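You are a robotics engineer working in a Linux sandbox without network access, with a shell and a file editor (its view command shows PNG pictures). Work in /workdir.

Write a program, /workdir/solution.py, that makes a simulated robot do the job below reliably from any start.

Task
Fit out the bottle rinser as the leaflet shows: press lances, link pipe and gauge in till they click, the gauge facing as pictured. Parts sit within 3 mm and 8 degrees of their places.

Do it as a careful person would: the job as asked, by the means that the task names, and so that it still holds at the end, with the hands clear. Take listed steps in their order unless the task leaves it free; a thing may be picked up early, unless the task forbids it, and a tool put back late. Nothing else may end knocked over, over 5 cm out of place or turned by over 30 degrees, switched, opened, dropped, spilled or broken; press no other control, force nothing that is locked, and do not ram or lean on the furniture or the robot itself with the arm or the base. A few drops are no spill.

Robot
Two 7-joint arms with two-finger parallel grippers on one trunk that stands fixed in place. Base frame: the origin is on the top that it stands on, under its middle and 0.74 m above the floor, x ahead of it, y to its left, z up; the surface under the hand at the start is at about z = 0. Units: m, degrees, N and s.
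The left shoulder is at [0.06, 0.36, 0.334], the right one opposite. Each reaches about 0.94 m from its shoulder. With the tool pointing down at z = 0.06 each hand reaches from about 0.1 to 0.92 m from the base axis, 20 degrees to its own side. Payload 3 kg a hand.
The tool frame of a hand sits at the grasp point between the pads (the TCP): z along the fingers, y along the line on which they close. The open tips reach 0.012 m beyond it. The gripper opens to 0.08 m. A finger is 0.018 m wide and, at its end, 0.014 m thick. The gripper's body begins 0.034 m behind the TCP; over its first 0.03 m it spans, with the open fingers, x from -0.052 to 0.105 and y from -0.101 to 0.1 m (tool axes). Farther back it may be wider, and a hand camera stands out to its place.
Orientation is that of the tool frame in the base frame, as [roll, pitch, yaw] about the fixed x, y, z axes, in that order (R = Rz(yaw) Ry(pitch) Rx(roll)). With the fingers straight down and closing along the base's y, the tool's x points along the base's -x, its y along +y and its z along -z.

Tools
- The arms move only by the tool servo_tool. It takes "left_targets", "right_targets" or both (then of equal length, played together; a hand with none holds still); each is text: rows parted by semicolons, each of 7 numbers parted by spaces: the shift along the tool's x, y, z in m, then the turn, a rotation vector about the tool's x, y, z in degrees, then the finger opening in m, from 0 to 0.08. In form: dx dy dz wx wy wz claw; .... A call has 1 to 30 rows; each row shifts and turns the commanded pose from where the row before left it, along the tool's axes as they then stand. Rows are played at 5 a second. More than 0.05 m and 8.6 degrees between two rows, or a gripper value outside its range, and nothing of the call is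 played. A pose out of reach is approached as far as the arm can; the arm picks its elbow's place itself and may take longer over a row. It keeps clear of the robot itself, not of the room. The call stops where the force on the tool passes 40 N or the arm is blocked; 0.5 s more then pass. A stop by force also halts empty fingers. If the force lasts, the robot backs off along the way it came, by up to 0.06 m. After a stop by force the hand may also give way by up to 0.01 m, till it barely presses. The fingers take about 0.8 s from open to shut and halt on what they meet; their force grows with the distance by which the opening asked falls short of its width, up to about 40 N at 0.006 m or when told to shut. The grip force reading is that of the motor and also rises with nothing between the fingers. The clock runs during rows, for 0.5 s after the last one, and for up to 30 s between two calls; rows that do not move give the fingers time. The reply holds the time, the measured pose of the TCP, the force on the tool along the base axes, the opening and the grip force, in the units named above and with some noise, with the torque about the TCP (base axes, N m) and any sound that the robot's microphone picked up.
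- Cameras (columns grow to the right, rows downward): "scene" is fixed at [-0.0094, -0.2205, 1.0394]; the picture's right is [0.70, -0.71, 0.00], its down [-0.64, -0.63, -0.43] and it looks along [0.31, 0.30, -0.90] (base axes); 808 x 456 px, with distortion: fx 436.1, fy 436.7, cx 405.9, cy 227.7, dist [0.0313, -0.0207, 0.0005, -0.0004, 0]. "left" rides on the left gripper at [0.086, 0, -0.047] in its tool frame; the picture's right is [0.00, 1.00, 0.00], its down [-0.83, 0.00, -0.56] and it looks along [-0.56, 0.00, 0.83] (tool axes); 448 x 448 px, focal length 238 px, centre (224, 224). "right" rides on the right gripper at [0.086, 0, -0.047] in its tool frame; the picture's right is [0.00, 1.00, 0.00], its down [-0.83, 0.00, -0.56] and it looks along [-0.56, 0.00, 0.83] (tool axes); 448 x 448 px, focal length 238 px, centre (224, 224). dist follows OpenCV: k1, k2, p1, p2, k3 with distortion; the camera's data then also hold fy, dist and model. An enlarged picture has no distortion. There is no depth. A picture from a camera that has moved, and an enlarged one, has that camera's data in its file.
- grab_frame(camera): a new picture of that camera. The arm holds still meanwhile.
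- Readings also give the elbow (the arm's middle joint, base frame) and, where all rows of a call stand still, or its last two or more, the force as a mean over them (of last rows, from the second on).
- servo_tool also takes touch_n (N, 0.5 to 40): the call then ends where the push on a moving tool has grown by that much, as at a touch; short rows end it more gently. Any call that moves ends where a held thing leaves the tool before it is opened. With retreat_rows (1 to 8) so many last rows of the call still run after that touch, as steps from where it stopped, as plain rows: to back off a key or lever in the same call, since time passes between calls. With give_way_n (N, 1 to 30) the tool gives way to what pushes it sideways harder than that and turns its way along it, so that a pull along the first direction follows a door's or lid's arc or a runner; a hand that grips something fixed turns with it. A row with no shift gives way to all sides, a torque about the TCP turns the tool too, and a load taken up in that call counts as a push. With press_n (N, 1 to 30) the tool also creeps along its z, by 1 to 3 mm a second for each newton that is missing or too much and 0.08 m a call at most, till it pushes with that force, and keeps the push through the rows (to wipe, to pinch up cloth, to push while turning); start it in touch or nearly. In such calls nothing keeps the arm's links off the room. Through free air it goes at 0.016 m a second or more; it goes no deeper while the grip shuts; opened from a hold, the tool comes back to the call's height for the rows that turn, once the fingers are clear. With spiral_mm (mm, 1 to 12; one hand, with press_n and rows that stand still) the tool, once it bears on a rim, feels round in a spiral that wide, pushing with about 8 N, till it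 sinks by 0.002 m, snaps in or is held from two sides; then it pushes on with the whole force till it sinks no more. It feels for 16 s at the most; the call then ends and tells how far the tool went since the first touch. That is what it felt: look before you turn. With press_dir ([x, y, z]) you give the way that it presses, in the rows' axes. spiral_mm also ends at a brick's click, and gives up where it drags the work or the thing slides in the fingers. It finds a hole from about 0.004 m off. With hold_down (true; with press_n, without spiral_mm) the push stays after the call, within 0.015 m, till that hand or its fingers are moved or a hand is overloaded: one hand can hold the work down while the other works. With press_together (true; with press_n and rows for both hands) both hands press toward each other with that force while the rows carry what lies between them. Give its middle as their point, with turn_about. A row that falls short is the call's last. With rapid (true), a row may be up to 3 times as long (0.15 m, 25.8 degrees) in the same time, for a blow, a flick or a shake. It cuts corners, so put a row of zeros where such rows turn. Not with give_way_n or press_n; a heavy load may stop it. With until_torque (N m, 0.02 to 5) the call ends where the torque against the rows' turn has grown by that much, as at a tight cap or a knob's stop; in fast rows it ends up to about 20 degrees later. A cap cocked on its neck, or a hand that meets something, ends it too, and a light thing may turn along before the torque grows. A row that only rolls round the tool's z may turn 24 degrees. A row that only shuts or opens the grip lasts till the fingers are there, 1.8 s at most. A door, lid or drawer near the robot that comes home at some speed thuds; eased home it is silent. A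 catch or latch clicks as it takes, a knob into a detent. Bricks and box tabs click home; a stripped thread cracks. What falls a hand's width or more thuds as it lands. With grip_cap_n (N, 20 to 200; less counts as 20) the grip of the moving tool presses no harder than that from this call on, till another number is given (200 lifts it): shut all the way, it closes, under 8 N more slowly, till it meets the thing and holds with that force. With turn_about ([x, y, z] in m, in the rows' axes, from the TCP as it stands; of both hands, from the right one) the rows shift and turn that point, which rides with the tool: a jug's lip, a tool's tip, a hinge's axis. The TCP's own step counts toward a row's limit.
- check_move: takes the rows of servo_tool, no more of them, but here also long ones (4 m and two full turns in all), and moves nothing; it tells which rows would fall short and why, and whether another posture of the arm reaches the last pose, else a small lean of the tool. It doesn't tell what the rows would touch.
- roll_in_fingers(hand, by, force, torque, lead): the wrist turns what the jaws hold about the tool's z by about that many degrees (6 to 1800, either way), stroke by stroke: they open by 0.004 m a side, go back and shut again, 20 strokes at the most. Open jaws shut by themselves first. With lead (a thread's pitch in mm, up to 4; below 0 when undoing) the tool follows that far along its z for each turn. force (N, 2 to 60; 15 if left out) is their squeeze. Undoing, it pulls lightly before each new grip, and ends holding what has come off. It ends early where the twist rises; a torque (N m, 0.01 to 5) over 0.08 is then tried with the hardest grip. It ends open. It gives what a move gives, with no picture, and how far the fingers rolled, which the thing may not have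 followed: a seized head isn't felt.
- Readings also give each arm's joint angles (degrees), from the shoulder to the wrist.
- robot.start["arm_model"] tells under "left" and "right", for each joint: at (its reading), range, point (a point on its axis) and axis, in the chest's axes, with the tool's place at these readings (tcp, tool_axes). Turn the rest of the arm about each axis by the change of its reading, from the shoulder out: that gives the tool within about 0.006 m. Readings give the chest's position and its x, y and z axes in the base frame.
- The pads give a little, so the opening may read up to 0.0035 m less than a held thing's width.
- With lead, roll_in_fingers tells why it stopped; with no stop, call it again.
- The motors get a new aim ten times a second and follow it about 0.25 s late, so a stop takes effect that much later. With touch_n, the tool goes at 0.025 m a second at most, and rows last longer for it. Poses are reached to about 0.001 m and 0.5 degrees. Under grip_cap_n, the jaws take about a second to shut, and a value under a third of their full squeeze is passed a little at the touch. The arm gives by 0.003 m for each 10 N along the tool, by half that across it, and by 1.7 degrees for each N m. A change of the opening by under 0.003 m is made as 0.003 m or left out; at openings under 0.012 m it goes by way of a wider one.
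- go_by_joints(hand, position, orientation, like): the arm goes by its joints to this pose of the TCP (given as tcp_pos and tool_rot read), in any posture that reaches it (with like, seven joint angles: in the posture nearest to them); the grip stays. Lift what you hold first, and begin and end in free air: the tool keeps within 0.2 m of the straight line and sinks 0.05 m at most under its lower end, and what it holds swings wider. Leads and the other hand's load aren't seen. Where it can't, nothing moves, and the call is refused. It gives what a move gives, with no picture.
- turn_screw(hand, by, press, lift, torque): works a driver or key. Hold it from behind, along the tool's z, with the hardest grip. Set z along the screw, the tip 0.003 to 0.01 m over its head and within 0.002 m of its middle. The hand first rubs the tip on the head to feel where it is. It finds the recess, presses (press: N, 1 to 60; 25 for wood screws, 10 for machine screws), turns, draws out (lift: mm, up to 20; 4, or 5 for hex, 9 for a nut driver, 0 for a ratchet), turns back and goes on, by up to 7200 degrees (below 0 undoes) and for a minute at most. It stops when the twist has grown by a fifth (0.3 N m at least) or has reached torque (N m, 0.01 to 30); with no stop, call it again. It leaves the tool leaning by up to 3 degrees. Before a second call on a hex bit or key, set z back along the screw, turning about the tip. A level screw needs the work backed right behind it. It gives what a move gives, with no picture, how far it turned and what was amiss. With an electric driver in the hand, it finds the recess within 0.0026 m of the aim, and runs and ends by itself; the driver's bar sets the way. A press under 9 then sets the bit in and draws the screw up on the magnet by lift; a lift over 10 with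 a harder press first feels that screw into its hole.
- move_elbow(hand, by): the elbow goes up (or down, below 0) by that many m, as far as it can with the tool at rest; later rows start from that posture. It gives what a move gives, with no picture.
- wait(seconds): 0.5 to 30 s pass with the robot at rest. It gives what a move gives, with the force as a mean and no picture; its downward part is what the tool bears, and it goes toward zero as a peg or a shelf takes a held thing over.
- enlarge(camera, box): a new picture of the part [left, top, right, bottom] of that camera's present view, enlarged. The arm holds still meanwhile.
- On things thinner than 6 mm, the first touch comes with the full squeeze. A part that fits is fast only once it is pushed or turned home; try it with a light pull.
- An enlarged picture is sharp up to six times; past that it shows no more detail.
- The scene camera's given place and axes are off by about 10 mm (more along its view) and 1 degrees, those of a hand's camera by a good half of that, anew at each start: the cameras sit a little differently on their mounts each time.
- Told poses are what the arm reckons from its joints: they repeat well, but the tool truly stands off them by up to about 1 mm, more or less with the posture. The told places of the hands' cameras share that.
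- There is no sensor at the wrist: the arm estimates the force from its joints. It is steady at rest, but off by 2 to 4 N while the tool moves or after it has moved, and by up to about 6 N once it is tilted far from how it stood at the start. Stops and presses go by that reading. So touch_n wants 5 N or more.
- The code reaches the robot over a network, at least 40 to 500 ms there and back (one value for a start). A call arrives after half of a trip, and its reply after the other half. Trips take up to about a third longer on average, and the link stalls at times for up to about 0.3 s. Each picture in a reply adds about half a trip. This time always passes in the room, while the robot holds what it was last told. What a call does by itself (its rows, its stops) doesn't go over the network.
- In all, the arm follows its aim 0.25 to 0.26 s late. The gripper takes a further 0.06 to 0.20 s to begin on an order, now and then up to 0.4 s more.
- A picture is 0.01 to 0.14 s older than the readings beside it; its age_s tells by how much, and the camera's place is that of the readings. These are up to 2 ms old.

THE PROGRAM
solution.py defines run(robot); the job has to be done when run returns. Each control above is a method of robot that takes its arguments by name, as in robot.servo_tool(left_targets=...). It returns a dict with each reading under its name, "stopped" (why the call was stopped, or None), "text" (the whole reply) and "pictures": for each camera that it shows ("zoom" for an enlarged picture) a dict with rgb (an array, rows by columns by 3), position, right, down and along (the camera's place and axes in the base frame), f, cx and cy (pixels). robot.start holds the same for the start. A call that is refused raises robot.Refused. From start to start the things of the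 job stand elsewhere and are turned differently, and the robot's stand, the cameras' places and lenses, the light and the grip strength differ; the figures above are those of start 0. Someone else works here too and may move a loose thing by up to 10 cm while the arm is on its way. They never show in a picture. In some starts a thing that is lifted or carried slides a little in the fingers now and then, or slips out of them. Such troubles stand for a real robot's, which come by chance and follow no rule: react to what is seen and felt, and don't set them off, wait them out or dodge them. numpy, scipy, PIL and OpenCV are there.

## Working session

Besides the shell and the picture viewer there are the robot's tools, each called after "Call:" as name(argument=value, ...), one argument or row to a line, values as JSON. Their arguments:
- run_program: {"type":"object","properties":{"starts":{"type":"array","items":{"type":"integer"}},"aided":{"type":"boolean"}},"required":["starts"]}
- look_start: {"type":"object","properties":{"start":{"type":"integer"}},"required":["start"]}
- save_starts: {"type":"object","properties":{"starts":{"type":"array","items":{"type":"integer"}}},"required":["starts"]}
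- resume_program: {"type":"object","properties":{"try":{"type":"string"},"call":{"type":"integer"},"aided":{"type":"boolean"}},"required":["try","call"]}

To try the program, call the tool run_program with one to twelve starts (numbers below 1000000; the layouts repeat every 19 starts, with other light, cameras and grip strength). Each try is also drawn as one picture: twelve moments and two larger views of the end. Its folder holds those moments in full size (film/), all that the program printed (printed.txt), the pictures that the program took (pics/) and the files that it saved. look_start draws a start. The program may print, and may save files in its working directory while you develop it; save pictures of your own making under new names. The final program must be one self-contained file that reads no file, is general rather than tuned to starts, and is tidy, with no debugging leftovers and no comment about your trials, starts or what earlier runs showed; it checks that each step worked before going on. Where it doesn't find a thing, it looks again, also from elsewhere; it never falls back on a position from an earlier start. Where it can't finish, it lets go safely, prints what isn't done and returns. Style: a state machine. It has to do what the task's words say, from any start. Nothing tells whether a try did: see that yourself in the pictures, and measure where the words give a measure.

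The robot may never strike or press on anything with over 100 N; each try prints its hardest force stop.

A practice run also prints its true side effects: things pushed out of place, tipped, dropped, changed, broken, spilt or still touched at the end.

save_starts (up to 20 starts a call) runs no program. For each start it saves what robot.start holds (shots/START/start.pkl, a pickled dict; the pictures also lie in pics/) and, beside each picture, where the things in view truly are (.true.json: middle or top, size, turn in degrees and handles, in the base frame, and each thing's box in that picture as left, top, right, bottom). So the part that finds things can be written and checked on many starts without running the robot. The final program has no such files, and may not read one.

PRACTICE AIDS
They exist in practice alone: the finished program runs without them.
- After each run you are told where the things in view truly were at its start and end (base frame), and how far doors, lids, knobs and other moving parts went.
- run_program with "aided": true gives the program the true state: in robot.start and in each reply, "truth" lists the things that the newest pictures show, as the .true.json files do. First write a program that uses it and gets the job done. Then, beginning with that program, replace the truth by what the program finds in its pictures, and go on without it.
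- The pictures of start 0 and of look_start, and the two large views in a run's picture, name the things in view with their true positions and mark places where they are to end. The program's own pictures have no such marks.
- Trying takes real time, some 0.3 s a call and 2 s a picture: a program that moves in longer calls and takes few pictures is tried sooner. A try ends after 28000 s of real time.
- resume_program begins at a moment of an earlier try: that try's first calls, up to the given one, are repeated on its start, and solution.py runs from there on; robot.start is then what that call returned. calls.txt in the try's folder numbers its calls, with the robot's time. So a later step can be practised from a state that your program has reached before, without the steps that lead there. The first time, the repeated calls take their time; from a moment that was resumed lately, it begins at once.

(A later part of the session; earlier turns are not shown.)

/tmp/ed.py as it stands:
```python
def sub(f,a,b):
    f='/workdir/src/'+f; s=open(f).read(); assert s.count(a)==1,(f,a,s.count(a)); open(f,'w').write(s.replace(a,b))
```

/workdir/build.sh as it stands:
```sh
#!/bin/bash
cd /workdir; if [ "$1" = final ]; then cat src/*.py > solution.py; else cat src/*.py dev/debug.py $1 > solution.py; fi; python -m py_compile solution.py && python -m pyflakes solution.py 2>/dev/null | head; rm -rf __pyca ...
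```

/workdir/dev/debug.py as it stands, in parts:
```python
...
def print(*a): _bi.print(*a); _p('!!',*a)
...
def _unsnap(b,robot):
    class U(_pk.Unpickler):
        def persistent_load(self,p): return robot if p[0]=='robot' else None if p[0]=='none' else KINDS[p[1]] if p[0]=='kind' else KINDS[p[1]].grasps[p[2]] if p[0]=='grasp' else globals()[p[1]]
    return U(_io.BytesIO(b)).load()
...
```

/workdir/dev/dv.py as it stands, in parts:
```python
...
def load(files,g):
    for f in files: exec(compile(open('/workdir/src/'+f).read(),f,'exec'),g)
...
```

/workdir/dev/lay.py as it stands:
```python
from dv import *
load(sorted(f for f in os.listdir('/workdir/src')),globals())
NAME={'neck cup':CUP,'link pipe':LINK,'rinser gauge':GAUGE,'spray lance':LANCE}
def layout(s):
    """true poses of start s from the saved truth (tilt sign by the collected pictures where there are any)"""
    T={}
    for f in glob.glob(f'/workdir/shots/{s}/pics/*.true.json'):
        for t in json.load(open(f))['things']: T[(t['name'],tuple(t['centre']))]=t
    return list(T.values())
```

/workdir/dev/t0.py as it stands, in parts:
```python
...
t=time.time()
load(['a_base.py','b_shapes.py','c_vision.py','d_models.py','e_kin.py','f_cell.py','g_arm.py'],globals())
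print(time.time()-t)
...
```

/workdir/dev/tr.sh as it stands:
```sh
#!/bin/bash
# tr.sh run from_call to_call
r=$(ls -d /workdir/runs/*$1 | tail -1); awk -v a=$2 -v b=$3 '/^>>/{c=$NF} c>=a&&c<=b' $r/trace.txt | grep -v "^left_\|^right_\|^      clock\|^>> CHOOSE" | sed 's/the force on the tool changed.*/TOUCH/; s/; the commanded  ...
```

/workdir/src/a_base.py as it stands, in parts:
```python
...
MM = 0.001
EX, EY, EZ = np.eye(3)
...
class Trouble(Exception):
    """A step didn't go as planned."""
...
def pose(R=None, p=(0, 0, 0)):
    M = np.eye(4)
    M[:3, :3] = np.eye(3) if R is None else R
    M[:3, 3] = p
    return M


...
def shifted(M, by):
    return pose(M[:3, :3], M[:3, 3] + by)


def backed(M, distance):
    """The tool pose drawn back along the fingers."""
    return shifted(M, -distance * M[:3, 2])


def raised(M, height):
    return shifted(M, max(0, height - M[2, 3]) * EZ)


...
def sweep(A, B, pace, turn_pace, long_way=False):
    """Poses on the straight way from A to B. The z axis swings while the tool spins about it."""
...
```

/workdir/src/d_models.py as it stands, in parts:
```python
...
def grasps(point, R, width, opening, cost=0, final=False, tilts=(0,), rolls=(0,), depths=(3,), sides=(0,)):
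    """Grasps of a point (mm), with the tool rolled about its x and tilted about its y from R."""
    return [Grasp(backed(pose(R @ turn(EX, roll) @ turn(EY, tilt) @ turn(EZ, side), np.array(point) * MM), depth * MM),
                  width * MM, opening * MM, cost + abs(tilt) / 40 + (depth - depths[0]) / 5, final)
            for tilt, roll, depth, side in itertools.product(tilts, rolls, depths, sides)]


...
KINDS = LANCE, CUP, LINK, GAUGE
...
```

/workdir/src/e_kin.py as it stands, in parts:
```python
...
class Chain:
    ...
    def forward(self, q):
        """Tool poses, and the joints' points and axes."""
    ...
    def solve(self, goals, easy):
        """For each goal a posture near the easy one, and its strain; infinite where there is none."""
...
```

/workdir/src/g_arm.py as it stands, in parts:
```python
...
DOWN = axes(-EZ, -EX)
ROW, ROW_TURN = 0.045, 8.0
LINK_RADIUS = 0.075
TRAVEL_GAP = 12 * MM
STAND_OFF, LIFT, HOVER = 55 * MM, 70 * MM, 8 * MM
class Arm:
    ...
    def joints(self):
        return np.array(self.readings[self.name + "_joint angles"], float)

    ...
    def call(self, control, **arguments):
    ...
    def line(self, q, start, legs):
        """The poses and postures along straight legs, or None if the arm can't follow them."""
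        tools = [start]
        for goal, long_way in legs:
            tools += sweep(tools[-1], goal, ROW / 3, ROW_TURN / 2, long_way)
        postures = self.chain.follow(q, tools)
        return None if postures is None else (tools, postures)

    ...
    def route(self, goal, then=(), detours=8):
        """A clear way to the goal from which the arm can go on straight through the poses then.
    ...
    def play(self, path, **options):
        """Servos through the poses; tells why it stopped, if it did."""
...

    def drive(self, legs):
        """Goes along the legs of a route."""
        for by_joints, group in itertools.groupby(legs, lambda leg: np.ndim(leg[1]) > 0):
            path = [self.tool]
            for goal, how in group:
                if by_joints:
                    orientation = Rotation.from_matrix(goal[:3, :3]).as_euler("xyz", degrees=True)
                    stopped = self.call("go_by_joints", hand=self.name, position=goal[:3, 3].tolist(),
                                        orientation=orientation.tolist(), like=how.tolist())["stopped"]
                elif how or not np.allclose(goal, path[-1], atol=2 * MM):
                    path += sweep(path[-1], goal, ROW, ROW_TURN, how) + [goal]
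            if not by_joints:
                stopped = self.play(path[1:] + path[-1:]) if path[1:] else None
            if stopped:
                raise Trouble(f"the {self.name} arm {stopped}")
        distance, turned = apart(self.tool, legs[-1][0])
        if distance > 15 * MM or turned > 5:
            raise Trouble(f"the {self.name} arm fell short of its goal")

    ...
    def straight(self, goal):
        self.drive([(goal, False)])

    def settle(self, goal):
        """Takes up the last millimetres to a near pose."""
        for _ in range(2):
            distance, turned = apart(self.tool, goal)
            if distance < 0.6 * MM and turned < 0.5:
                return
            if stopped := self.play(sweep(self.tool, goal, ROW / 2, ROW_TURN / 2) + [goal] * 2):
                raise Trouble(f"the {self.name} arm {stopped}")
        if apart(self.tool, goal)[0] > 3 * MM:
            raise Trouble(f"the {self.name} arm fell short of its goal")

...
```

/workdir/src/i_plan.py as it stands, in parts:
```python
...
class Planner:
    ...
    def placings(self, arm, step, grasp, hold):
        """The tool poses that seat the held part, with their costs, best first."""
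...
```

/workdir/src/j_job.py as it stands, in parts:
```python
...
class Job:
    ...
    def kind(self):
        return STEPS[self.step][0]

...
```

Call:
run_program(
  starts=[2,7,10,15,16,5,8,9],
  aided=true,
)

```text
start 2: the program ran to its end; ended at 613 s after 375 calls; force stops 0; side effects: none; picture: runs/016_start2/film.png
truly, at the start (base frame, m): neck cup middle [0.436, -0.27, 0.03], turned -90.0 degrees; neck cup middle [0.335, -0.365, 0.03], turned -4.0 degrees; neck cup middle [0.24, -0.255, 0.03], turned 101.0 degrees; spray lance middle [0.426, 0.075, 0.059], turned -90.0 degrees; spray lance middle [0.356, 0.13, 0.059], turned -90.0 degrees; spray lance middle [0.286, 0.075, 0.059], turned -90.0 degrees; link pipe middle [0.275, -0.129, 0.019], turned 78.0 degrees; rinser gauge middle [0.468, 0.159, 0.021], turned 75.0 degrees; rinser leaflet middle [0.618, -0.118, 0.133], turned -92.0 degrees; rinser pan middle [0.381, -0.094, 0.032], turned -90.0 degrees
truly, at the end (base frame, m): neck cup middle [0.407, -0.178, 0.09], turned -78.0 degrees; neck cup middle [0.408, -0.022, 0.09], turned 48.0 degrees; neck cup middle [0.407, -0.1, 0.09], turned 131.0 degrees; spray lance middle [0.407, -0.178, 0.085], turned -119.0 degrees; spray lance middle [0.407, -0.1, 0.085], turned -135.0 degrees; spray lance middle [0.407, -0.022, 0.085], turned -101.0 degrees; link pipe middle [0.25, 0.136, 0.019], turned 153.0 degrees; rinser gauge middle [0.468, 0.159, 0.021], turned 75.0 degrees
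carry: the left arm stopped in row 4 (left hand): the held thing left the tool; the commanded pose is now the measured one
carry: go_by_joints was refused: it found no way there; nothing moved
carry: go_by_joints was refused: it found no way there; nothing moved
carry: go_by_joints was refused: it found no way there; nothing moved
carry: go_by_joints was refused: it found no way there; nothing moved
carry: go_by_joints was refused: it found no way there; nothing moved
carry: go_by_joints was refused: it found no way there; nothing moved
carry: go_by_joints was refused: it found no way there; nothing moved
carry: go_by_joints was refused: it found no way there; nothing moved
carry: go_by_joints was refused: it found no way there; nothing moved
carry: go_by_joints was refused: it found no way there; nothing moved
carry: go_by_joints was refused: it found no way there; nothing moved
carry: go_by_joints was refused: it found no way there; nothing moved
carry: go_by_joints was refused: it found no way there; nothing moved
Not fitted: 1 x link pipe, 1 x gauge.

start 7: the program ran to its end; ended at 544 s after 332 calls; force stops 0; side effects: none; picture: runs/016_start7/film.png
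truly, at the start (base frame, m): neck cup middle [0.371, -0.095, 0.03], turned -159.0 degrees; neck cup middle [0.281, -0.21, 0.02], turned 173.0 degrees; neck cup middle [0.178, -0.057, 0.03], turned 83.0 degrees; spray lance middle [0.376, 0.275, 0.059], turned -90.0 degrees; spray lance middle [0.306, 0.33, 0.059], turned -90.0 degrees; spray lance middle [0.236, 0.275, 0.059], turned -90.0 degrees; link pipe middle [0.247, 0.351, 0.019], turned 40.0 degrees; rinser gauge middle [0.188, 0.286, 0.021], turned -17.0 degrees; rinser leaflet middle [0.567, 0.101, 0.133], turned -94.0 degrees; rinser pan middle [0.331, 0.105, 0.032], turned -90.0 degrees; teal work board middle [0.301, 0.1, 0.013], turned -90.0 degrees
truly, at the end (base frame, m): neck cup middle [0.357, 0.022, 0.09], turned -148.0 degrees; neck cup middle [0.357, 0.178, 0.09], turned -148.0 degrees; neck cup middle [0.357, 0.101, 0.09], turned 128.0 degrees; spray lance middle [0.357, 0.022, 0.085], turned -106.0 degrees; spray lance middle [0.357, 0.1, 0.085], turned -111.0 degrees; spray lance middle [0.357, 0.178, 0.085], turned -114.0 degrees; link pipe middle [0.218, -0.125, 0.019], turned 65.0 degrees; rinser gauge middle [0.188, 0.286, 0.021], turned -17.0 degrees
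carry: go_by_joints was refused: it found no way there; nothing moved
carry: go_by_joints was refused: it found no way there; nothing moved
carry: go_by_joints was refused: it found no way there; nothing moved
carry: go_by_joints was refused: it found no way there; nothing moved
carry: go_by_joints was refused: it found no way there; nothing moved
carry: go_by_joints was refused: it found no way there; nothing moved
carry: go_by_joints was refused: it found no way there; nothing moved
carry: go_by_joints was refused: it found no way there; nothing moved
carry: go_by_joints was refused: it found no way there; nothing moved
carry: go_by_joints was refused: it found no way there; nothing moved
carry: go_by_joints was refused: it found no way there; nothing moved
carry: go_by_joints was refused: it found no way there; nothing moved
carry: go_by_joints was refused: it found no way there; nothing moved
Not fitted: 1 x link pipe, 1 x gauge.

start 10: the program ran to its end; ended at 577 s after 341 calls; force stops 0; side effects: none; picture: runs/016_start10/film.png
truly, at the start (base frame, m): neck cup middle [0.436, -0.17, 0.03], turned -90.0 degrees; neck cup middle [0.34, -0.313, 0.02], turned -175.0 degrees; neck cup middle [0.233, -0.213, 0.03], turned -6.0 degrees; spray lance middle [0.426, 0.175, 0.059], turned -90.0 degrees; spray lance middle [0.356, 0.23, 0.059], turned -90.0 degrees; spray lance middle [0.286, 0.175, 0.059], turned -90.0 degrees; link pipe middle [0.266, -0.087, 0.019], turned 35.0 degrees; rinser gauge middle [0.275, 0.056, 0.021], turned -10.0 degrees; rinser leaflet middle [0.618, 0.009, 0.133], turned -94.0 degrees; rinser pan middle [0.381, 0.006, 0.032], turned -90.0 degrees; teal work board middle [0.351, 0.0, 0.013], turned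 -90.0 degrees
truly, at the end (base frame, m): neck cup middle [0.407, -0.078, 0.09], turned -86.0 degrees; neck cup middle [0.407, 0.079, 0.09], turned -139.0 degrees; neck cup middle [0.407, 0.0, 0.09], turned 57.0 degrees; spray lance middle [0.407, -0.077, 0.085], turned -119.0 degrees; spray lance middle [0.407, 0.079, 0.085], turned -108.0 degrees; spray lance middle [0.407, 0.001, 0.085], turned -121.0 degrees; link pipe middle [0.345, 0.0, 0.064], turned -90.0 degrees; rinser gauge middle [0.345, 0.078, 0.074], turned -90.0 degrees
pick_up: the left arm stopped in row 4 (left hand): the held thing left the tool; the commanded pose is now the measured one
approach: no hand gets at the neck cup
The rinser is fitted out.

start 15: the program ran to its end; ended at 546 s after 308 calls; force stops 0; side effects: none; picture: runs/016_start15/film.png
truly, at the start (base frame, m): neck cup middle [0.429, -0.195, 0.03], turned 20.0 degrees; neck cup middle [0.358, -0.32, 0.018], turned -29.0 degrees; neck cup middle [0.234, -0.122, 0.03], turned -107.0 degrees; spray lance middle [0.426, 0.175, 0.059], turned -90.0 degrees; spray lance middle [0.356, 0.23, 0.059], turned -90.0 degrees; spray lance middle [0.286, 0.175, 0.059], turned -90.0 degrees; link pipe middle [0.229, -0.213, 0.019], turned 97.0 degrees; rinser gauge middle [0.308, 0.243, 0.021], turned -127.0 degrees; rinser leaflet middle [0.613, -0.012, 0.133], turned -88.0 degrees; rinser pan middle [0.381, 0.006, 0.032], turned -90.0 degrees
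truly, at the end (base frame, m): neck cup middle [0.408, -0.079, 0.09], turned 38.0 degrees; neck cup middle [0.407, 0.076, 0.09], turned 105.0 degrees; neck cup middle [0.407, -0.002, 0.09], turned -75.0 degrees; spray lance middle [0.408, -0.08, 0.085], turned -119.0 degrees; spray lance middle [0.407, 0.076, 0.085], turned -108.0 degrees; spray lance middle [0.407, -0.002, 0.085], turned -122.0 degrees; link pipe middle [0.345, -0.003, 0.064], turned -90.0 degrees; rinser gauge middle [0.345, 0.076, 0.074], turned -90.0 degrees
The rinser is fitted out.

start 16: the program ran to its end; ended at 535 s after 324 calls; force stops 0; side effects: none; picture: runs/016_start16/film.png
truly, at the start (base frame, m): neck cup middle [0.47, -0.206, 0.03], turned 148.0 degrees; neck cup middle [0.408, -0.29, 0.02], turned 157.0 degrees; neck cup middle [0.223, -0.224, 0.03], turned -14.0 degrees; spray lance middle [0.426, 0.175, 0.059], turned -90.0 degrees; spray lance middle [0.356, 0.23, 0.059], turned -90.0 degrees; spray lance middle [0.286, 0.175, 0.059], turned -90.0 degrees; link pipe middle [0.241, -0.034, 0.019], turned -25.0 degrees; rinser gauge middle [0.278, 0.114, 0.021], turned 154.0 degrees; rinser leaflet middle [0.625, -0.02, 0.133], turned -92.0 degrees; rinser pan middle [0.381, 0.005, 0.032], turned -90.0 degrees; teal work board middle [0.351, 0.0, 0.013], turned -90.0 degrees
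truly, at the end (base frame, m): neck cup middle [0.407, -0.077, 0.09], turned 162.0 degrees; neck cup middle [0.407, 0.001, 0.09], turned -166.0 degrees; neck cup middle [0.407, 0.078, 0.09], turned 29.0 degrees; spray lance middle [0.407, -0.078, 0.085], turned -119.0 degrees; spray lance middle [0.407, 0.078, 0.085], turned -108.0 degrees; spray lance middle [0.407, 0.0, 0.085], turned -121.0 degrees; link pipe middle [0.345, 0.0, 0.064], turned -90.0 degrees; rinser gauge middle [0.345, 0.078, 0.074], turned -90.0 degrees
pick_up: the gauge isn't where it was
The rinser is fitted out.

start 5: the program ran to its end; ended at 532 s after 334 calls; force stops 0; side effects: none; picture: runs/016_start5/film.png
truly, at the start (base frame, m): neck cup middle [0.458, -0.173, 0.03], turned -105.0 degrees; neck cup middle [0.353, -0.302, 0.02], turned -168.0 degrees; neck cup middle [0.249, -0.27, 0.03], turned 150.0 degrees; spray lance middle [0.426, 0.175, 0.059], turned -90.0 degrees; spray lance middle [0.356, 0.23, 0.059], turned -90.0 degrees; spray lance middle [0.286, 0.175, 0.059], turned -90.0 degrees; link pipe middle [0.322, -0.195, 0.019], turned -168.0 degrees; rinser gauge middle [0.237, 0.114, 0.021], turned 68.0 degrees; rinser leaflet middle [0.612, 0.081, 0.133], turned -92.0 degrees; rinser pan middle [0.381, 0.006, 0.032], turned -90.0 degrees; teal work board middle [0.351, 0.0, 0.013], turned -90.0 degrees
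truly, at the end (base frame, m): neck cup middle [0.408, -0.078, 0.09], turned -94.0 degrees; neck cup middle [0.407, 0.001, 0.09], turned -135.0 degrees; neck cup middle [0.407, 0.078, 0.09], turned -153.0 degrees; spray lance middle [0.407, -0.078, 0.085], turned -119.0 degrees; spray lance middle [0.407, 0.078, 0.085], turned -107.0 degrees; spray lance middle [0.407, 0.0, 0.085], turned -120.0 degrees; link pipe middle [0.345, 0.0, 0.064], turned -90.0 degrees; rinser gauge middle [0.345, 0.078, 0.074], turned -90.0 degrees
carry: go_by_joints was refused: it found no way there; nothing moved
pick_up: the gauge isn't where it was
The rinser is fitted out.

start 8: the program ran to its end; ended at 528 s after 309 calls; force stops 0; side effects: none; picture: runs/016_start8/film.png
truly, at the start (base frame, m): neck cup middle [0.436, -0.12, 0.03], turned -90.0 degrees; neck cup middle [0.414, -0.211, 0.03], turned -16.0 degrees; neck cup middle [0.246, -0.205, 0.03], turned -62.0 degrees; spray lance middle [0.426, 0.225, 0.059], turned -90.0 degrees; spray lance middle [0.356, 0.28, 0.059], turned -90.0 degrees; spray lance middle [0.286, 0.225, 0.059], turned -90.0 degrees; link pipe middle [0.238, 0.1, 0.019], turned -59.0 degrees; rinser gauge middle [0.25, -0.099, 0.021], turned -37.0 degrees; rinser leaflet middle [0.622, 0.083, 0.133], turned -91.0 degrees; rinser pan middle [0.381, 0.055, 0.032], turned -90.0 degrees; teal work board middle [0.351, 0.05, 0.013], turned -90.0 degrees
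truly, at the end (base frame, m): neck cup middle [0.407, 0.051, 0.09], turned -72.0 degrees; neck cup middle [0.407, -0.028, 0.09], turned 8.0 degrees; neck cup middle [0.408, 0.129, 0.09], turned -7.0 degrees; spray lance middle [0.407, -0.028, 0.085], turned -129.0 degrees; spray lance middle [0.408, 0.128, 0.085], turned -107.0 degrees; spray lance middle [0.408, 0.05, 0.085], turned -121.0 degrees; link pipe middle [0.346, 0.05, 0.064], turned -89.0 degrees; rinser gauge middle [0.346, 0.129, 0.074], turned -89.0 degrees
The rinser is fitted out.

start 9: the program ran to its end; ended at 543 s after 319 calls; force stops 0; side effects: none; picture: runs/016_start9/film.png
truly, at the start (base frame, m): neck cup middle [0.469, -0.135, 0.03], turned 18.0 degrees; neck cup middle [0.368, -0.205, 0.03], turned 165.0 degrees; neck cup middle [0.28, -0.12, 0.03], turned -90.0 degrees; spray lance middle [0.426, 0.225, 0.059], turned -90.0 degrees; spray lance middle [0.356, 0.28, 0.059], turned -90.0 degrees; spray lance middle [0.286, 0.225, 0.059], turned -90.0 degrees; link pipe middle [0.248, -0.214, 0.017], turned 107.0 degrees; rinser gauge middle [0.241, 0.201, 0.021], turned -131.0 degrees; rinser leaflet middle [0.631, 0.059, 0.133], turned -91.0 degrees; rinser pan middle [0.381, 0.055, 0.032], turned -90.0 degrees
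truly, at the end (base frame, m): neck cup middle [0.407, -0.028, 0.09], turned 40.0 degrees; neck cup middle [0.407, 0.128, 0.09], turned -156.0 degrees; neck cup middle [0.408, 0.05, 0.09], turned -68.0 degrees; spray lance middle [0.407, -0.028, 0.085], turned -134.0 degrees; spray lance middle [0.407, 0.128, 0.085], turned -108.0 degrees; spray lance middle [0.407, 0.05, 0.085], turned -120.0 degrees; link pipe middle [0.276, -0.213, 0.019], turned 149.0 degrees; rinser gauge middle [0.241, 0.202, 0.021], turned -131.0 degrees
carry: go_by_joints was refused: it found no way there; nothing moved
carry: go_by_joints was refused: it found no way there; nothing moved
carry: go_by_joints was refused: it found no way there; nothing moved
carry: go_by_joints was refused: it found no way there; nothing moved
carry: go_by_joints was refused: it found no way there; nothing moved
carry: go_by_joints was refused: it found no way there; nothing moved
carry: go_by_joints was refused: it found no way there; nothing moved
carry: go_by_joints was refused: it found no way there; nothing moved
carry: go_by_joints was refused: it found no way there; nothing moved
carry: go_by_joints was refused: it found no way there; nothing moved
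carry: go_by_joints was refused: it found no way there; nothing moved
carry: go_by_joints was refused: it found no way there; nothing moved
carry: go_by_joints was refused: it found no way there; nothing moved
Not fitted: 1 x link pipe, 1 x gauge.
```

```bash
cd /workdir && python dev/sm.py 016 | grep -v "was refused" | cut -c1-220; ls runs/016_start9; grep -n "go_by_joints" runs/016_start9/calls.txt | cut -c1-330 | tail -12
```

```text
016_start2 end clock 612.7 calls 362 cpu 15 | snaps 0:30 1:22 2:22 | low 
      CARRY5 thud
      CARRY5 carry: the left arm stopped in row 4 (left hand): the held thing left the tool; the commanded pose is now t @201
      SEARCH step 5 left
      SET_DOWN step 6 left
      SET_DOWN step 6 right
      SET_DOWN6 Not fitted: 1 x link pipe, 1 x gauge. @362
016_start5 end clock 532.3 calls 333 cpu 14 | snaps 0:22 1:30 2:30 6:30 7:30 | low take/li=0.69 pick/ga=0.22 insp/la=0.65
      PICK_UP7 pick_up: the gauge isn't where it was @264
      SEARCH step 7 right
016_start7 end clock 544.3 calls 319 cpu 13 | snaps 0:30 1:7 2:22 | low 
      SET_DOWN step 6 left
      SET_DOWN6 Not fitted: 1 x link pipe, 1 x gauge. @318
016_start8 end clock 528.0 calls 309 cpu 11 | snaps 0:30 1:30 2:30 6:22 7:30 | low insp/la=0.68
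016_start9 end clock 543.0 calls 306 cpu 11 | snaps 0:30 1:22 2:30 | low 
      SET_DOWN step 6 right
      SET_DOWN6 Not fitted: 1 x link pipe, 1 x gauge. @306
016_start10 end clock 576.8 calls 341 cpu 18 | snaps 0:22 1:30 2:22 6:22 7:22 | low insp/la=0.66
      PICK_UP4 pick_up: the left arm stopped in row 4 (left hand): the held thing left the tool; the commanded pose is now @176
      SEARCH step 4 left
      APPROACH4 approach: no hand gets at the neck cup @193
      SEARCH step 4 left
016_start15 end clock 545.5 calls 308 cpu 11 | snaps 0:22 1:22 2:30 6:30 7:30 | low insp/la=0.67 insp/ga=0.71
      INSERT6 spiral
016_start16 end clock 534.6 calls 324 cpu 14 | snaps 0:22 1:22 2:30 6:22 7:7 | low pick/ga=0.17
      PICK_UP7 pick_up: the gauge isn't where it was @261
      SEARCH step 7 right
calls.txt
film
film.png
log.pkl
pics
printed.txt
snaps.pkl
solution.py
trace.txt
26:26 47.4 s go_by_joints
222:222 426.8 s go_by_joints
235:235 448.5 s go_by_joints
306:306 543.0 s go_by_joints
```

```bash
cd /workdir/dev && cat > snap.py <<'E'
from lay import *
import io,lay
class Rob:
    class Refused(Exception): pass
def snaps(run): return pickle.load(open(glob.glob(f'/workdir/runs/*{run}')[-1]+'/snaps.pkl','rb'))
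def unsnap(b,robot=None):
    robot=robot or Rob()
    class U(pickle.Unpickler):
        def persistent_load(self,p): return robot if p[0]=='robot' else None if p[0]=='none' else KINDS[p[1]] if p[0]=='kind' else KINDS[p[1]].grasps[p[2]] if p[0]=='grasp' else vars(lay)[p[1]]
    return U(io.BytesIO(b)).load()
def job_at(run,call,state=None): return unsnap(next(b for n,name,b in snaps(run) if n>=call and state in(None,name)))
E
cat > u1.py <<'E'
from snap import *
for run,call in(('016_start9',236),('016_start7',240),('016_start2',290),('016_start5',235),('015_start3',248)):
    S=[(n,nm) for n,nm,_ in snaps(run)]; k=next(i for i,(n,nm) in enumerate(S) if nm=='recover' and S[i-1][1]=='carry' and n>220)
    J=job_at(run,S[k-1][0],'carry'); a=J.arm; a.shortcoming=lambda *x:''
    for _,tool in itertools.islice(J.planner.placings(a,J.step,a.grasp,a.hold),1):
        legs=a.route(shifted(tool,(J.kind.travel+HOVER)*EZ),[tool,backed(tool,STAND_OFF)])
        print(run,S[k-1],a.name,a.tool[:3,3],a.joints.round())
        for M,how in legs: print('   ',M[:3,3],np.round(how),Rotation.from_matrix(M[:3,:3]).as_euler('xyz',degrees=True).round())
        q0=a.line(a.joints,a.tool,legs[:1])[1][-1]
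        if np.ndim(legs[1][1]):
            T=a.chain.forward(np.linspace(q0,legs[1][1],9))[0]; print('  from',q0.round(),'\n',T[:,:3,3].T.round(3))
E
OMP_NUM_THREADS=1 python u1.py
```

```text
016_start9 (235, 'carry') right [0.3917 0.1088 0.2394] [ 29.   9.  20. 145. -20. -17. -79.]
    [0.3917 0.1088 0.2394] 0.0 [-136.    1.  -31.]
    [0.3434 0.0503 0.22  ] [ 31.  -2.  29. 143. -58.  34.  19.] [-145.    0.  -90.]
    [0.3434 0.0503 0.1105] 0.0 [-145.    0.  -90.]
  from [ 29.   9.  20. 145. -20. -17. -79.] 
 [[0.392 0.373 0.357 0.345 0.336 0.332 0.333 0.336 0.343]
 [0.109 0.111 0.109 0.104 0.096 0.085 0.074 0.062 0.05 ]
 [0.239 0.23  0.222 0.215 0.21  0.207 0.208 0.212 0.22 ]]
016_start7 (246, 'carry') left [ 0.3665 -0.0968  0.1957] [  55.   14.  -13.  132.   86.   60. -173.]
    [ 0.3665 -0.0968  0.22  ] 0.0 [135.  47.   9.]
    [0.2941 0.1005 0.22  ] [ 42. -31.  10. 171. -33.  26. -10.] [155.   0.  90.]
    [0.2941 0.1005 0.1106] 0.0 [155.   0.  90.]
  from [  55.   10.  -13.  132.   84.   60. -170.] 
 [[ 0.366  0.339  0.321  0.312  0.309  0.309  0.308  0.303  0.294]
 [-0.097 -0.06  -0.023  0.011  0.041  0.064  0.08   0.092  0.101]
 [ 0.22   0.21   0.202  0.199  0.2    0.204  0.21   0.216  0.22 ]]
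016_start2 (290, 'carry') right [0.4202 0.0929 0.2244] [  46.   15.   -9.  127.   87.   64. -182.]
    [0.4202 0.0929 0.2244] 0.0 [-123.   41.   -0.]
    [ 0.3439 -0.0998  0.22  ] [ 34. -23.  11. 166. -36.  23. -13.] [-155.   -0.  -90.]
    [ 0.3439 -0.0998  0.1101] 0.0 [-155.   -0.  -90.]
  from [  46.   15.   -9.  127.   87.   64. -182.] 
 [[ 0.42   0.392  0.375  0.367  0.366  0.366  0.365  0.359  0.344]
 [ 0.093  0.054  0.014 -0.023 -0.054 -0.076 -0.09  -0.097 -0.1  ]
 [ 0.224  0.207  0.196  0.19   0.191  0.197  0.206  0.214  0.22 ]]
016_start5 (241, 'carry') right [0.3224 0.1084 0.2384] [ 64.   1.  -9. 150. -23.  -9. -70.]
    [0.3224 0.1084 0.2384] 0.0 [-143.    1.  -30.]
    [ 0.3438 -0.0001  0.22  ] [ 29. -10.  25. 151. -36.  28.  -4.] [-155.   -0.  -90.]
    [ 0.3438 -0.0001  0.1099] 0.0 [-155.   -0.  -90.]
  from [ 66.   1. -10. 150. -22.  -9. -71.] 
 [[ 0.322  0.321  0.321  0.322  0.325  0.328  0.332  0.338  0.344]
 [ 0.108  0.099  0.089  0.078  0.065  0.051  0.035  0.018 -0.   ]
 [ 0.238  0.234  0.231  0.228  0.225  0.223  0.221  0.22   0.22 ]]
015_start3 (248, 'carry') right [ 0.3607 -0.1543  0.2079] [-19.  10.  17. 160.  88.  95. 100.]
    [ 0.3607 -0.1543  0.2079] 0.0 [-82.  -0.  -1.]
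    [ 0.3439 -0.0002  0.1503] 1.0 [-155.   -0.  -90.]
    [ 0.3439 -0.0002  0.1103] 0.0 [-155.   -0.  -90.]
```

```bash
cd /workdir && dev/tr.sh 016_start5 240 252 | cut -c1-150; cat > /tmp/probe.py <<'E'

def run(robot):
    job=_unsnap(next(b for n,name,b in _pk.load(open('/workdir/runs/016_start9/snaps.pkl','rb')) if n==235 and name=='carry'),robot)
    _J[:]=[job]; a=job.arm; T0=a.tool; q0=a.joints
    like=np.array([31,-2,29,143,-58,34,19.]); G=pose(Rotation.from_euler('xyz',[-145,0,-90],degrees=True).as_matrix(),[0.3434,0.0503,0.22])
    def tr(label,M,like):
        k=dict(hand=a.name,position=M[:3,3].tolist(),orientation=Rotation.from_matrix(M[:3,:3]).as_euler('xyz',degrees=True).tolist())
        if like is not None: k['like']=list(map(float,like))
        try: r=a.call('go_by_joints',**k); print(label,'ok',a.joints,r['text'][:0]); return True
        except Trouble as t: print(label,t); return False
    def back():
        if not tr('  back',T0,q0): 
            tr('  back high',raised(T0,0.32),q0); a.straight(T0)
    if tr('same pose',T0,q0): pass
    if tr('up 3cm',shifted(T0,0.03*EZ),q0): back()
    for z in (0.22,0.24,0.27,0.3,0.35):
        if tr('goal z %.2f'%z,raised(G,z),like): back(); break
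    if tr('no like',G,None): back()
    for z in (0.27,0.32):
        a.straight(raised(T0,z))
        if tr('from %.2f'%z,G,like): break
E
./build.sh /tmp/probe.py
```

```text
>> CARRY step 6 right call 241
locate_in_hand link pipe v[66] 0.80 moved [-0.63 0.01 -0.56] [ 0.08 0.02 -0.14] err [-2. 0.5 -1.1] tilt 12.4/12
!! carry: go_by_joints was refused: it found no way there; nothing moved
>> RECOVER step 6 right call 243
>> CARRY step 6 right call 246
locate_in_hand link pipe v[67] 0.80 moved [-0.04 0.03 0.05] [-0.01 -0.05 -0.04] err [-2.1 0.5 -1.2] tilt 12.4/12
>> ALIGN step 6 right call 250
locate_in_hand link pipe v[68] 0.83 moved [ 0.29 0.16 -0.13] [-0.24 0.44 -0.2 ] err [-1.7 1.3 -1.2] tilt 0.6/1
refit sockets v[69] 0.83 moved [-1.05 0.2 -0.13] [ 0.1 -0. 0.08] 
```

Call:
resume_program(
  try="016_start9",
  call=235,
)

```text
start 9: the program ran to its end; ended at 459 s after 13 calls; force stops 0; side effects: rinser link is still touched; picture: runs/017_start9/film.png
truly, at the start (base frame, m): neck cup middle [0.469, -0.135, 0.03], turned 18.0 degrees; neck cup middle [0.368, -0.205, 0.03], turned 165.0 degrees; neck cup middle [0.28, -0.12, 0.03], turned -90.0 degrees; spray lance middle [0.426, 0.225, 0.059], turned -90.0 degrees; spray lance middle [0.356, 0.28, 0.059], turned -90.0 degrees; spray lance middle [0.286, 0.225, 0.059], turned -90.0 degrees; link pipe middle [0.248, -0.214, 0.017], turned 107.0 degrees; rinser gauge middle [0.241, 0.201, 0.021], turned -131.0 degrees; rinser leaflet middle [0.631, 0.059, 0.133], turned -91.0 degrees; rinser pan middle [0.381, 0.055, 0.032], turned -90.0 degrees
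truly, at the end (base frame, m): neck cup middle [0.407, 0.128, 0.09], turned -156.0 degrees; neck cup middle [0.408, 0.05, 0.09], turned -68.0 degrees; spray lance middle [0.407, 0.128, 0.085], turned -108.0 degrees; link pipe middle [0.395, 0.112, 0.301], turned -30.0 degrees; rinser gauge middle [0.241, 0.202, 0.021], turned -131.0 degrees; rinser pan middle [0.381, 0.056, 0.032], turned -90.0 degrees; teal work board middle [0.351, 0.05, 0.013], turned -90.0 degrees; rinser leaflet middle [0.631, 0.059, 0.133], turned -91.0 degrees
same pose ok [ 29.3   8.7  20.1 145.1 -20.4 -17.  -79. ] 
up 3cm ok [  8.8   5.7  37.1 142.4 -41.9 -12.1 -60.1] 
  back ok [ 30.1   8.7  19.2 145.  -20.7 -17.  -78.5] 
goal z 0.22 go_by_joints was refused: it found no way there; nothing moved
goal z 0.24 go_by_joints was refused: it found no way there; nothing moved
goal z 0.27 go_by_joints was refused: it found no way there; nothing moved
goal z 0.30 go_by_joints was refused: it found no way there; nothing moved
goal z 0.35 go_by_joints was refused: it found no way there; nothing moved
no like go_by_joints was refused: it found no way there; nothing moved
from 0.27 go_by_joints was refused: it found no way there; nothing moved
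from 0.32 go_by_joints was refused: it found no way there; nothing moved
```

```bash
cd /workdir && cat > /tmp/probe.py <<'E'

def run(robot):
    job=_unsnap(next(b for n,name,b in _pk.load(open('/workdir/runs/016_start9/snaps.pkl','rb')) if n==235 and name=='carry'),robot)
    _J[:]=[job]; a=job.arm; T0=a.tool; q0=a.joints
    like=np.array([31,-2,29,143,-58,34,19.]); G=pose(Rotation.from_euler('xyz',[-145,0,-90],degrees=True).as_matrix(),[0.3434,0.0503,0.25])
    def tr(label,M,like):
        k=dict(hand=a.name,position=M[:3,3].tolist(),orientation=Rotation.from_matrix(M[:3,:3]).as_euler('xyz',degrees=True).tolist())
        if like is not None: k['like']=list(map(float,like))
        try: r=a.call('go_by_joints',**k); print(label,'ok',a.joints.round(), 'asked',like if like is None else np.round(like)); return True
        except Trouble as t: print(label,str(t)[25:50]); return False
    def back():
        if not tr('  back',T0,q0): print('no back')
    P=[T0]+sweep(T0,G,0.02,12)
    print(len(P))
    for i,M in enumerate(P[1:]):
        q=a.chain.solve([M],a.easy)[0][0]
        if tr('to %d'%(i+1),M,q): back()
    for i,M in enumerate(P[1:]):
        if not tr('chain %d'%(i+1),M,a.joints): a.straight(M); print('   servo',a.joints.round())
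    tr('same',a.tool,a.joints); tr('up',shifted(a.tool,0.03*EZ),a.joints); back()
E
./build.sh /tmp/probe.py
```

```text
(no output)
```

Call:
resume_program(
  try="016_start9",
  call=235,
)

```text
start 9: the program ran to its end; ended at 476 s after 17 calls; force stops 0; side effects: rinser link is still touched; picture: runs/018_start9/film.png
truly, at the start (base frame, m): neck cup middle [0.469, -0.135, 0.03], turned 18.0 degrees; neck cup middle [0.368, -0.205, 0.03], turned 165.0 degrees; neck cup middle [0.28, -0.12, 0.03], turned -90.0 degrees; spray lance middle [0.426, 0.225, 0.059], turned -90.0 degrees; spray lance middle [0.356, 0.28, 0.059], turned -90.0 degrees; spray lance middle [0.286, 0.225, 0.059], turned -90.0 degrees; link pipe middle [0.248, -0.214, 0.017], turned 107.0 degrees; rinser gauge middle [0.241, 0.201, 0.021], turned -131.0 degrees; rinser leaflet middle [0.631, 0.059, 0.133], turned -91.0 degrees; rinser pan middle [0.381, 0.055, 0.032], turned -90.0 degrees
truly, at the end (base frame, m): neck cup middle [0.407, -0.028, 0.09], turned 40.0 degrees; neck cup middle [0.407, 0.128, 0.09], turned -156.0 degrees; neck cup middle [0.408, 0.05, 0.09], turned -68.0 degrees; spray lance middle [0.407, -0.028, 0.085], turned -134.0 degrees; spray lance middle [0.407, 0.128, 0.085], turned -108.0 degrees; spray lance middle [0.407, 0.05, 0.085], turned -120.0 degrees; link pipe middle [0.346, 0.048, 0.259], turned -90.0 degrees; rinser gauge middle [0.241, 0.202, 0.021], turned -131.0 degrees; rinser pan middle [0.381, 0.056, 0.032], turned -90.0 degrees; teal work board middle [0.351, 0.05, 0.013], turned -90.0 degrees; rinser leaflet middle [0.631, 0.059, 0.133], turned -91.0 degrees
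7
to 1 ok [  60.    5.   -1.  147.   18.  -12. -100.] asked [  53.    5.    8.  146.   29.  -12. -109.]
  back ok [ 30.   9.  20. 145. -19. -17. -80.] asked [ 29.   9.  20. 145. -20. -17. -79.]
to 2 ok [-45.  -9.  98. 148. -19.  -6. -54.] asked [-45.  -9.  98. 148. -18.  -6. -55.]
  back ok [ 29.   9.  20. 145. -20. -17. -79.] asked [ 29.   9.  20. 145. -20. -17. -79.]
to 3  it found no way there; n
to 4  it found no way there; n
to 5  it found no way there; n
to 6  it found no way there; n
chain 1 ok [  61.    5.   -2.  147.   18.  -12. -100.] asked [ 29.   9.  20. 145. -20. -17. -79.]
chain 2 ok [136.  10. -75. 148.  22.  -6. -87.] asked [  61.    5.   -2.  147.   18.  -12. -100.]
chain 3 ok [150.  20. -87. 147.  29.   2. -79.] asked [136.  10. -75. 148.  22.  -6. -87.]
chain 4 ok [155.  31. -91. 147.  33.  10. -70.] asked [150.  20. -87. 147.  29.   2. -79.]
chain 5 ok [158.  40. -92. 146.  35.  19. -60.] asked [155.  31. -91. 147.  33.  10. -70.]
chain 6 ok [159.  49. -93. 145.  35.  28. -49.] asked [158.  40. -92. 146.  35.  19. -60.]
same ok [159.  48. -94. 145.  34.  28. -48.] asked [159.  49. -93. 145.  35.  28. -49.]
up ok [162.  50. -99. 144.  34.  32. -50.] asked [159.  48. -94. 145.  34.  28. -48.]
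  back  it found no way there; n
no back
```

```bash
cd /workdir && python - <<'E'
s=open('/tmp/probe.py').read()
s=s[:s.index("    P=[T0]+sweep")]+'''    Q=np.linspace(q0,like,9)[1:]; P=a.chain.forward(Q)[0]
    for i,(M,q) in enumerate(zip(P,Q)):
        if tr('to %d'%(i+1),M,q): back()
    for i,(M,q) in enumerate(zip(P,Q)):
        if not tr('chain %d'%(i+1),M,q): a.straight(M); print('   servo',a.joints.round(),a.readings['right_elbow'])
    back()
    tr('rest',a.rest,a.easy); tr('G',G,like); a.straight(raised(G,0.4)); a.straight(G); print('   servo',a.joints.round(),a.readings['right_elbow']); tr('G',G,like)
'''
open('/tmp/probe.py','w').write(s)
E
./build.sh /tmp/probe.py
```

```text
(no output)
```

Call:
resume_program(
  try="016_start9",
  call=235,
)

```text
start 9: the program ran to its end; ended at 483 s after 25 calls; force stops 0; side effects: rinser link is still touched; picture: runs/019_start9/film.png
truly, at the start (base frame, m): neck cup middle [0.469, -0.135, 0.03], turned 18.0 degrees; neck cup middle [0.368, -0.205, 0.03], turned 165.0 degrees; neck cup middle [0.28, -0.12, 0.03], turned -90.0 degrees; spray lance middle [0.426, 0.225, 0.059], turned -90.0 degrees; spray lance middle [0.356, 0.28, 0.059], turned -90.0 degrees; spray lance middle [0.286, 0.225, 0.059], turned -90.0 degrees; link pipe middle [0.248, -0.214, 0.017], turned 107.0 degrees; rinser gauge middle [0.241, 0.201, 0.021], turned -131.0 degrees; rinser leaflet middle [0.631, 0.059, 0.133], turned -91.0 degrees; rinser pan middle [0.381, 0.055, 0.032], turned -90.0 degrees
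truly, at the end (base frame, m): neck cup middle [0.407, -0.028, 0.09], turned 40.0 degrees; neck cup middle [0.407, 0.128, 0.09], turned -156.0 degrees; neck cup middle [0.408, 0.05, 0.09], turned -68.0 degrees; spray lance middle [0.407, -0.028, 0.085], turned -134.0 degrees; spray lance middle [0.407, 0.128, 0.085], turned -108.0 degrees; spray lance middle [0.407, 0.05, 0.085], turned -120.0 degrees; link pipe middle [0.345, 0.049, 0.229], turned -90.0 degrees; rinser gauge middle [0.241, 0.202, 0.021], turned -131.0 degrees; rinser pan middle [0.381, 0.056, 0.032], turned -90.0 degrees; teal work board middle [0.351, 0.05, 0.013], turned -90.0 degrees; rinser leaflet middle [0.631, 0.059, 0.133], turned -91.0 degrees
to 1 ok [ 26.   7.  25. 145. -21. -10. -71.] asked [ 30.   7.  21. 145. -25. -11. -67.]
  back ok [ 28.   9.  20. 145. -22. -17. -78.] asked [ 29.   9.  20. 145. -20. -17. -79.]
to 2 ok [ 31.   6.  22. 145. -28.  -4. -56.] asked [ 30.   6.  22. 145. -30.  -4. -54.]
  back ok [ 31.   9.  18. 145. -21. -17. -78.] asked [ 29.   9.  20. 145. -20. -17. -79.]
to 3 ok [ 31.   5.  22. 144. -36.   2. -41.] asked [ 30.   5.  23. 144. -34.   2. -42.]
  back ok [ 30.   9.  19. 145. -22. -17. -77.] asked [ 29.   9.  20. 145. -20. -17. -79.]
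to 4  it found no way there; n
to 5  it found no way there; n
to 6  it found no way there; n
to 7  it found no way there; n
to 8  it found no way there; n
chain 1 ok [ 29.   7.  22. 145. -21. -11. -70.] asked [ 30.   7.  21. 145. -25. -11. -67.]
chain 2 ok [ 31.   6.  21. 145. -29.  -4. -55.] asked [ 30.   6.  22. 145. -30.  -4. -54.]
chain 3 ok [ 31.   5.  23. 144. -35.   2. -42.] asked [ 30.   5.  23. 144. -34.   2. -42.]
chain 4 ok [ 33.   3.  21. 144. -40.   8. -30.] asked [ 30.   3.  25. 144. -39.   8. -30.]
chain 5 ok [ 35.   2.  21. 144. -44.  15. -18.] asked [ 30.   2.  26. 144. -44.  15. -18.]
chain 6 ok [ 36.   1.  21. 144. -49.  21.  -6.] asked [ 31.   1.  27. 144. -49.  21.  -6.]
chain 7 ok [ 37.  -1.  22. 143. -54.  28.   7.] asked [ 31.  -1.  28. 143. -53.  28.   7.]
chain 8 ok [ 37.  -2.  23. 143. -58.  34.  19.] asked [ 31.  -2.  29. 143. -58.  34.  19.]
  back  it found no way there; n
no back
rest ok [  5. -43.  -1. 113.  -1. 109.   4.] asked [  5. -43.  -2. 113.  -1. 109.   4.]
G ok [ 34.  -7.  26. 143. -51.  36.  12.] asked [ 31.  -2.  29. 143. -58.  34.  19.]
   servo [ 33.  -6.  28. 143. -52.  36.  12.] [0.0698, -0.3081, 0.656]
G ok [ 33.  -6.  28. 143. -51.  36.  12.] asked [ 31.  -2.  29. 143. -58.  34.  19.]
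```

```bash
cd /workdir && PYTHONPATH=/tmp python - <<'E'
from ed import sub
sub('g_arm.py','''    def drive(self, legs):
        """Goes along the legs of a route."""
        for by_joints, group in itertools.groupby(legs, lambda leg: np.ndim(leg[1]) > 0):
            path = [self.tool]
            for goal, how in group:
                if by_joints:
                    orientation = Rotation.from_matrix(goal[:3, :3]).as_euler("xyz", degrees=True)
                    stopped = self.call("go_by_joints", hand=self.name, position=goal[:3, 3].tolist(),
                                        orientation=orientation.tolist(), like=how.tolist())["stopped"]
                elif how or not np.allclose(goal, path[-1], atol=2 * MM):
                    path += sweep(path[-1], goal, ROW, ROW_TURN, how) + [goal]
            if not by_joints:
                stopped = self.play(path[1:] + path[-1:]) if path[1:] else None
            if stopped:
                raise Trouble(f"the {self.name} arm {stopped}")
''','''    def run_through(self, path):
        if stopped := self.play(path):
            raise Trouble(f"the {self.name} arm {stopped}")

    def swing(self, goal, posture):
        """Goes by the joints, in steps so short that they keep to the planned way."""
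        postures = np.linspace(self.joints, posture, int(np.abs(posture - self.joints).max() / SWING) + 2)[1:]
        for M, q in zip([*self.chain.forward(postures)[0][:-1], goal], postures):
            orientation = Rotation.from_matrix(M[:3, :3]).as_euler("xyz", degrees=True)
            if stopped := self.call("go_by_joints", hand=self.name, position=M[:3, 3].tolist(),
                                    orientation=orientation.tolist(), like=q.tolist())["stopped"]:
                raise Trouble(f"the {self.name} arm {stopped}")

    def drive(self, legs):
        """Goes along the legs of a route."""
        for by_joints, group in itertools.groupby(legs, lambda leg: np.ndim(leg[1]) > 0):
            path = [self.tool]
            for goal, how in group:
                if by_joints:
                    self.swing(goal, how)
                elif how or not np.allclose(goal, path[-1], atol=2 * MM):
                    path += sweep(path[-1], goal, ROW, ROW_TURN, how) + [goal]
            if path[1:]:
                self.run_through(path[1:] + path[-1:])
''')
sub('g_arm.py','''            if stopped := self.play(sweep(self.tool, goal, ROW / 2, ROW_TURN / 2) + [goal] * 2):
                raise Trouble(f"the {self.name} arm {stopped}")
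''','''            self.run_through(sweep(self.tool, goal, ROW / 2, ROW_TURN / 2) + [goal] * 2)
''')
sub('g_arm.py','ROW, ROW_TURN = 0.045, 8.0\n','ROW, ROW_TURN, SWING = 0.045, 8.0, 30.0\n')
E
dev/tr.sh 016_start5 257 285 | cut -c1-150; echo; dev/tr.sh 016_start10 168 215 | cut -c1-150;  echo; dev/tr.sh 016_start15 238 258 | cut -c1-250
```

```text
>> RELEASE step 6 right call 257
>> VERIFY step 6 right call 259
refit sockets v[70] 0.84 moved [-0.92 0.11 -0.16] [0.06 0.09 0.13] 
refit link pipe v[70] 0.82 moved [-0.14 0.38 0.02] [ 0.31 -0.1 0.21] err [-1.3 0.3 -1.9] tilt 0.4/0
>> APPROACH step 7 right call 260
pick right gauge 436 w 0.016 at [219.51 121.48 24.72] lean 0
>> PICK_UP step 7 right call 264
refit gauge v[71] 0.22 moved [ 1.93 -0.1 0.85] [-0.31 -0.03 -0.42] err [-27.5 0.9 1.6] tilt 89.8/90
!! pick_up: the gauge isn't where it was
>> RECOVER step 7 right call 265
>> SEARCH step 7 right call 269
recognise gauge v[72, 73] 0.70 [267.64 114.04 19.37] err [ 0.6 1. -1.6] tilt 90.2/90
recognise gauge v[72, 73] 0.55 [546.16 128.92 72.37] err [279.2 15.9 51.4] tilt 5.9/90
recognise gauge v[72, 73] 0.30 [393.93 -90.46 44.12] err [ 126.9 -203.5 23.1] tilt 3.7/90
recognise gauge v[72, 73] 0.59 [401.81 94.52 56.3 ] err [134.8 -18.5 35.3] tilt 3.0/90
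recognise gauge v[74, 76] 0.92 [267.54 113.14 21.34] err [0.5 0.1 0.3] tilt 89.8/90
recognise gauge v[75, 77] 0.38 [399.62 93.98 61.05] err [132.6 -19. 40.1] tilt 4.6/90
cpu 22
>> APPROACH step 7 right call 282
pick right gauge 436 w 0.016 at [249.24 120.14 24.29] lean 0

>> PICK_UP step 4 left call 169
refit neck cup v[52] 0.97 moved [0.31 0.36 0.06] [ 0.04 -0.02 0. ] err [-0.1 0. -0.2] tilt 0.0/0
call 172 left {'touch_n': 8} tcp [ 232.5 -213. 48.1] F [-0.8 0.4 0.5] w 65.9 
call 175 left {'grip_cap_n': 20} tcp [ 233.1 -212.6 47.9] F [-1.2 0.7 -0.2] w 48.3 
call 176 left {} tcp [ 232. -212.7 117.7] F [-0.4 0. 0.3] w 35.6 row 4: the held thing left the tool
!! pick_up: the left arm row 4: the held thing left the tool
>> RECOVER step 4 left call 176
>> SEARCH step 4 left call 180
recognise neck cup v[53, 54] 0.91 [ 229.62 -215.19 29.19] err [-1.4 -1.2 -0.8] tilt 0.2/0
recognise neck cup v[53, 54] 0.90 [ 339.54 -314.85 18.92] err [-0.5 -1.9 -1.1] tilt 0.6/0
recognise neck cup v[53, 54] 0.43 [108.65 23.72 26.33] err [-122.4 237.7 -3.7] tilt 85.7/0
recognise neck cup v[53, 54] 0.63 [437.62 -94.4 31.29] err [ 30.6 -16.4 -58.7] tilt 29.1/0
recognise neck cup v[53, 54] 0.55 [346.16 -41.05 8.55] err [-60.8 36.9 -81.4] tilt 50.4/0
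recognise neck cup v[55, 57] 0.91 [ 229.54 -215.01 28.94] err [-1.5 -1. -1.1] tilt 0.1/0
recognise neck cup v[56, 58] 0.95 [ 339.27 -314.43 19.18] err [-0.7 -1.4 -0.8] tilt 0.0/0
cpu 13
>> APPROACH step 4 left call 193
pick left neck cup 0 w 0.05 at [ 232.87 -212.96 47.84] lean 0
cpu 11
!! approach: no hand gets at the neck cup
>> RECOVER step 4 left call 193
>> SEARCH step 4 left call 197
recognise neck cup v[59, 60] 0.89 [ 340.05 -313.91 19.76] err [ 0. -0.9 -0.2] tilt 0.7/0
recognise neck cup v[59, 60] 0.91 [ 230.23 -214.88 29.32] err [-0.8 -0.9 -0.7] tilt 0.3/0
recognise neck cup v[59, 60] 0.37 [104.68 26.94 5.91] err [-126.3 240.9 -24.1] tilt 106.5/0
recognise neck cup v[59, 60] 0.60 [ 437.69 -102.08 48.68] err [ 30.7 -24.1 -41.3] tilt 41.2/0
recognise neck cup v[59, 60] 0.44 [377.02 -52.29 14.33] err [-30. 25.7 -75.7] tilt 65.4/0
recognise neck cup v[59, 60] 0.60 [521.87 -67.54 32.17] err [114.9 10.5 -57.8] tilt 67.0/0
recognise neck cup v[61, 64] 0.95 [ 229.5 -215.23 28.17] err [-1.5 -1.2 -1.8] tilt 0.2/0
recognise neck cup v[62, 65] 0.96 [ 339.35 -314.33 18.87] err [-0.6 -1.3 -1.1] tilt 0.0/0
recognise neck cup v[63, 66] 0.46 [427.78 -91.81 54.38] err [ 20.8 -13.8 -35.6] tilt 91.0/0
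cpu 16
>> APPROACH step 4 left call 212
pick left neck cup 0 w 0.05 at [ 229.5 -215.23 46.17] lean 0

>> CARRY step 6 right call 241
locate_in_hand link pipe v[66] 0.74 moved [ 0.14 -0.23 -0.71] [ 0.13 0.01 -0.39] err [-2.2 1.5 -0.3] tilt 50.2/50
>> ALIGN step 6 right call 245
locate_in_hand link pipe v[67] 0.72 moved [-0.17 0.46 0.62] [-0.58 0.29 -0.82] err [-0.8 1.8 -2.6] tilt 0.6/1
refit sockets v[68] 0.79 moved [-0.08 0.2 -0.28] [ 0.11 -0.11 0.04] 
>> INSERT step 6 right call 249
call 250 right {'touch_n': 7} tcp [343.1 0.1 98.8] F [2.4 2.2 2.5] w 12.5 row 5: TOUCH
call 251 right {'press_n': 14, '} tcp [342.1 0.1 93.8] F [2. 3.3 2.2] w 12.5 
call 252 right {'press_n': 12, ', 'spiral_mm': 5} tcp [343.6 -1.4 85.1] F [-0.1 10.4 9.3] w 12.5 
>> PRESS step 6 right call 252
call 253 right {'press_n': 22, '} tcp [343.4 -1.5 84.6] F [ 0.4 8.5 23.1] w 12.5 
call 254 right {'press_n': 30, '} tcp [343.6 -1.3 83.4] F [-1.5 8.7 29. ] w 12.5 snap
>> RELEASE step 6 right call 254
>> VERIFY step 6 right call 256
refit sockets v[69] 0.76 moved [-0.22 -1.97 -0.12] [-0.08 -0.05 0.24] 
refit link pipe v[69] 0.79 moved [ 0.32 0.99 -0.76] [ 0.77 -0.06 0.62] err [-0.1 2.2 -2.6] tilt 0.7/0
>> APPROACH step 7 right call 257
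route right [323.1 231.2 79.23] lean 0 4 cpu 1
call 260 right joints tcp [580.2 62.8 615.9] F [1.9 2.1 1.8] w 24.4 
call 261 right joints tcp [323. 231.5 149.8] F [ 0. -0.5 0.1] w 24.4 
pick right gauge 436 w 0.016 at [323.2 231.35 24.23] lean 0
```

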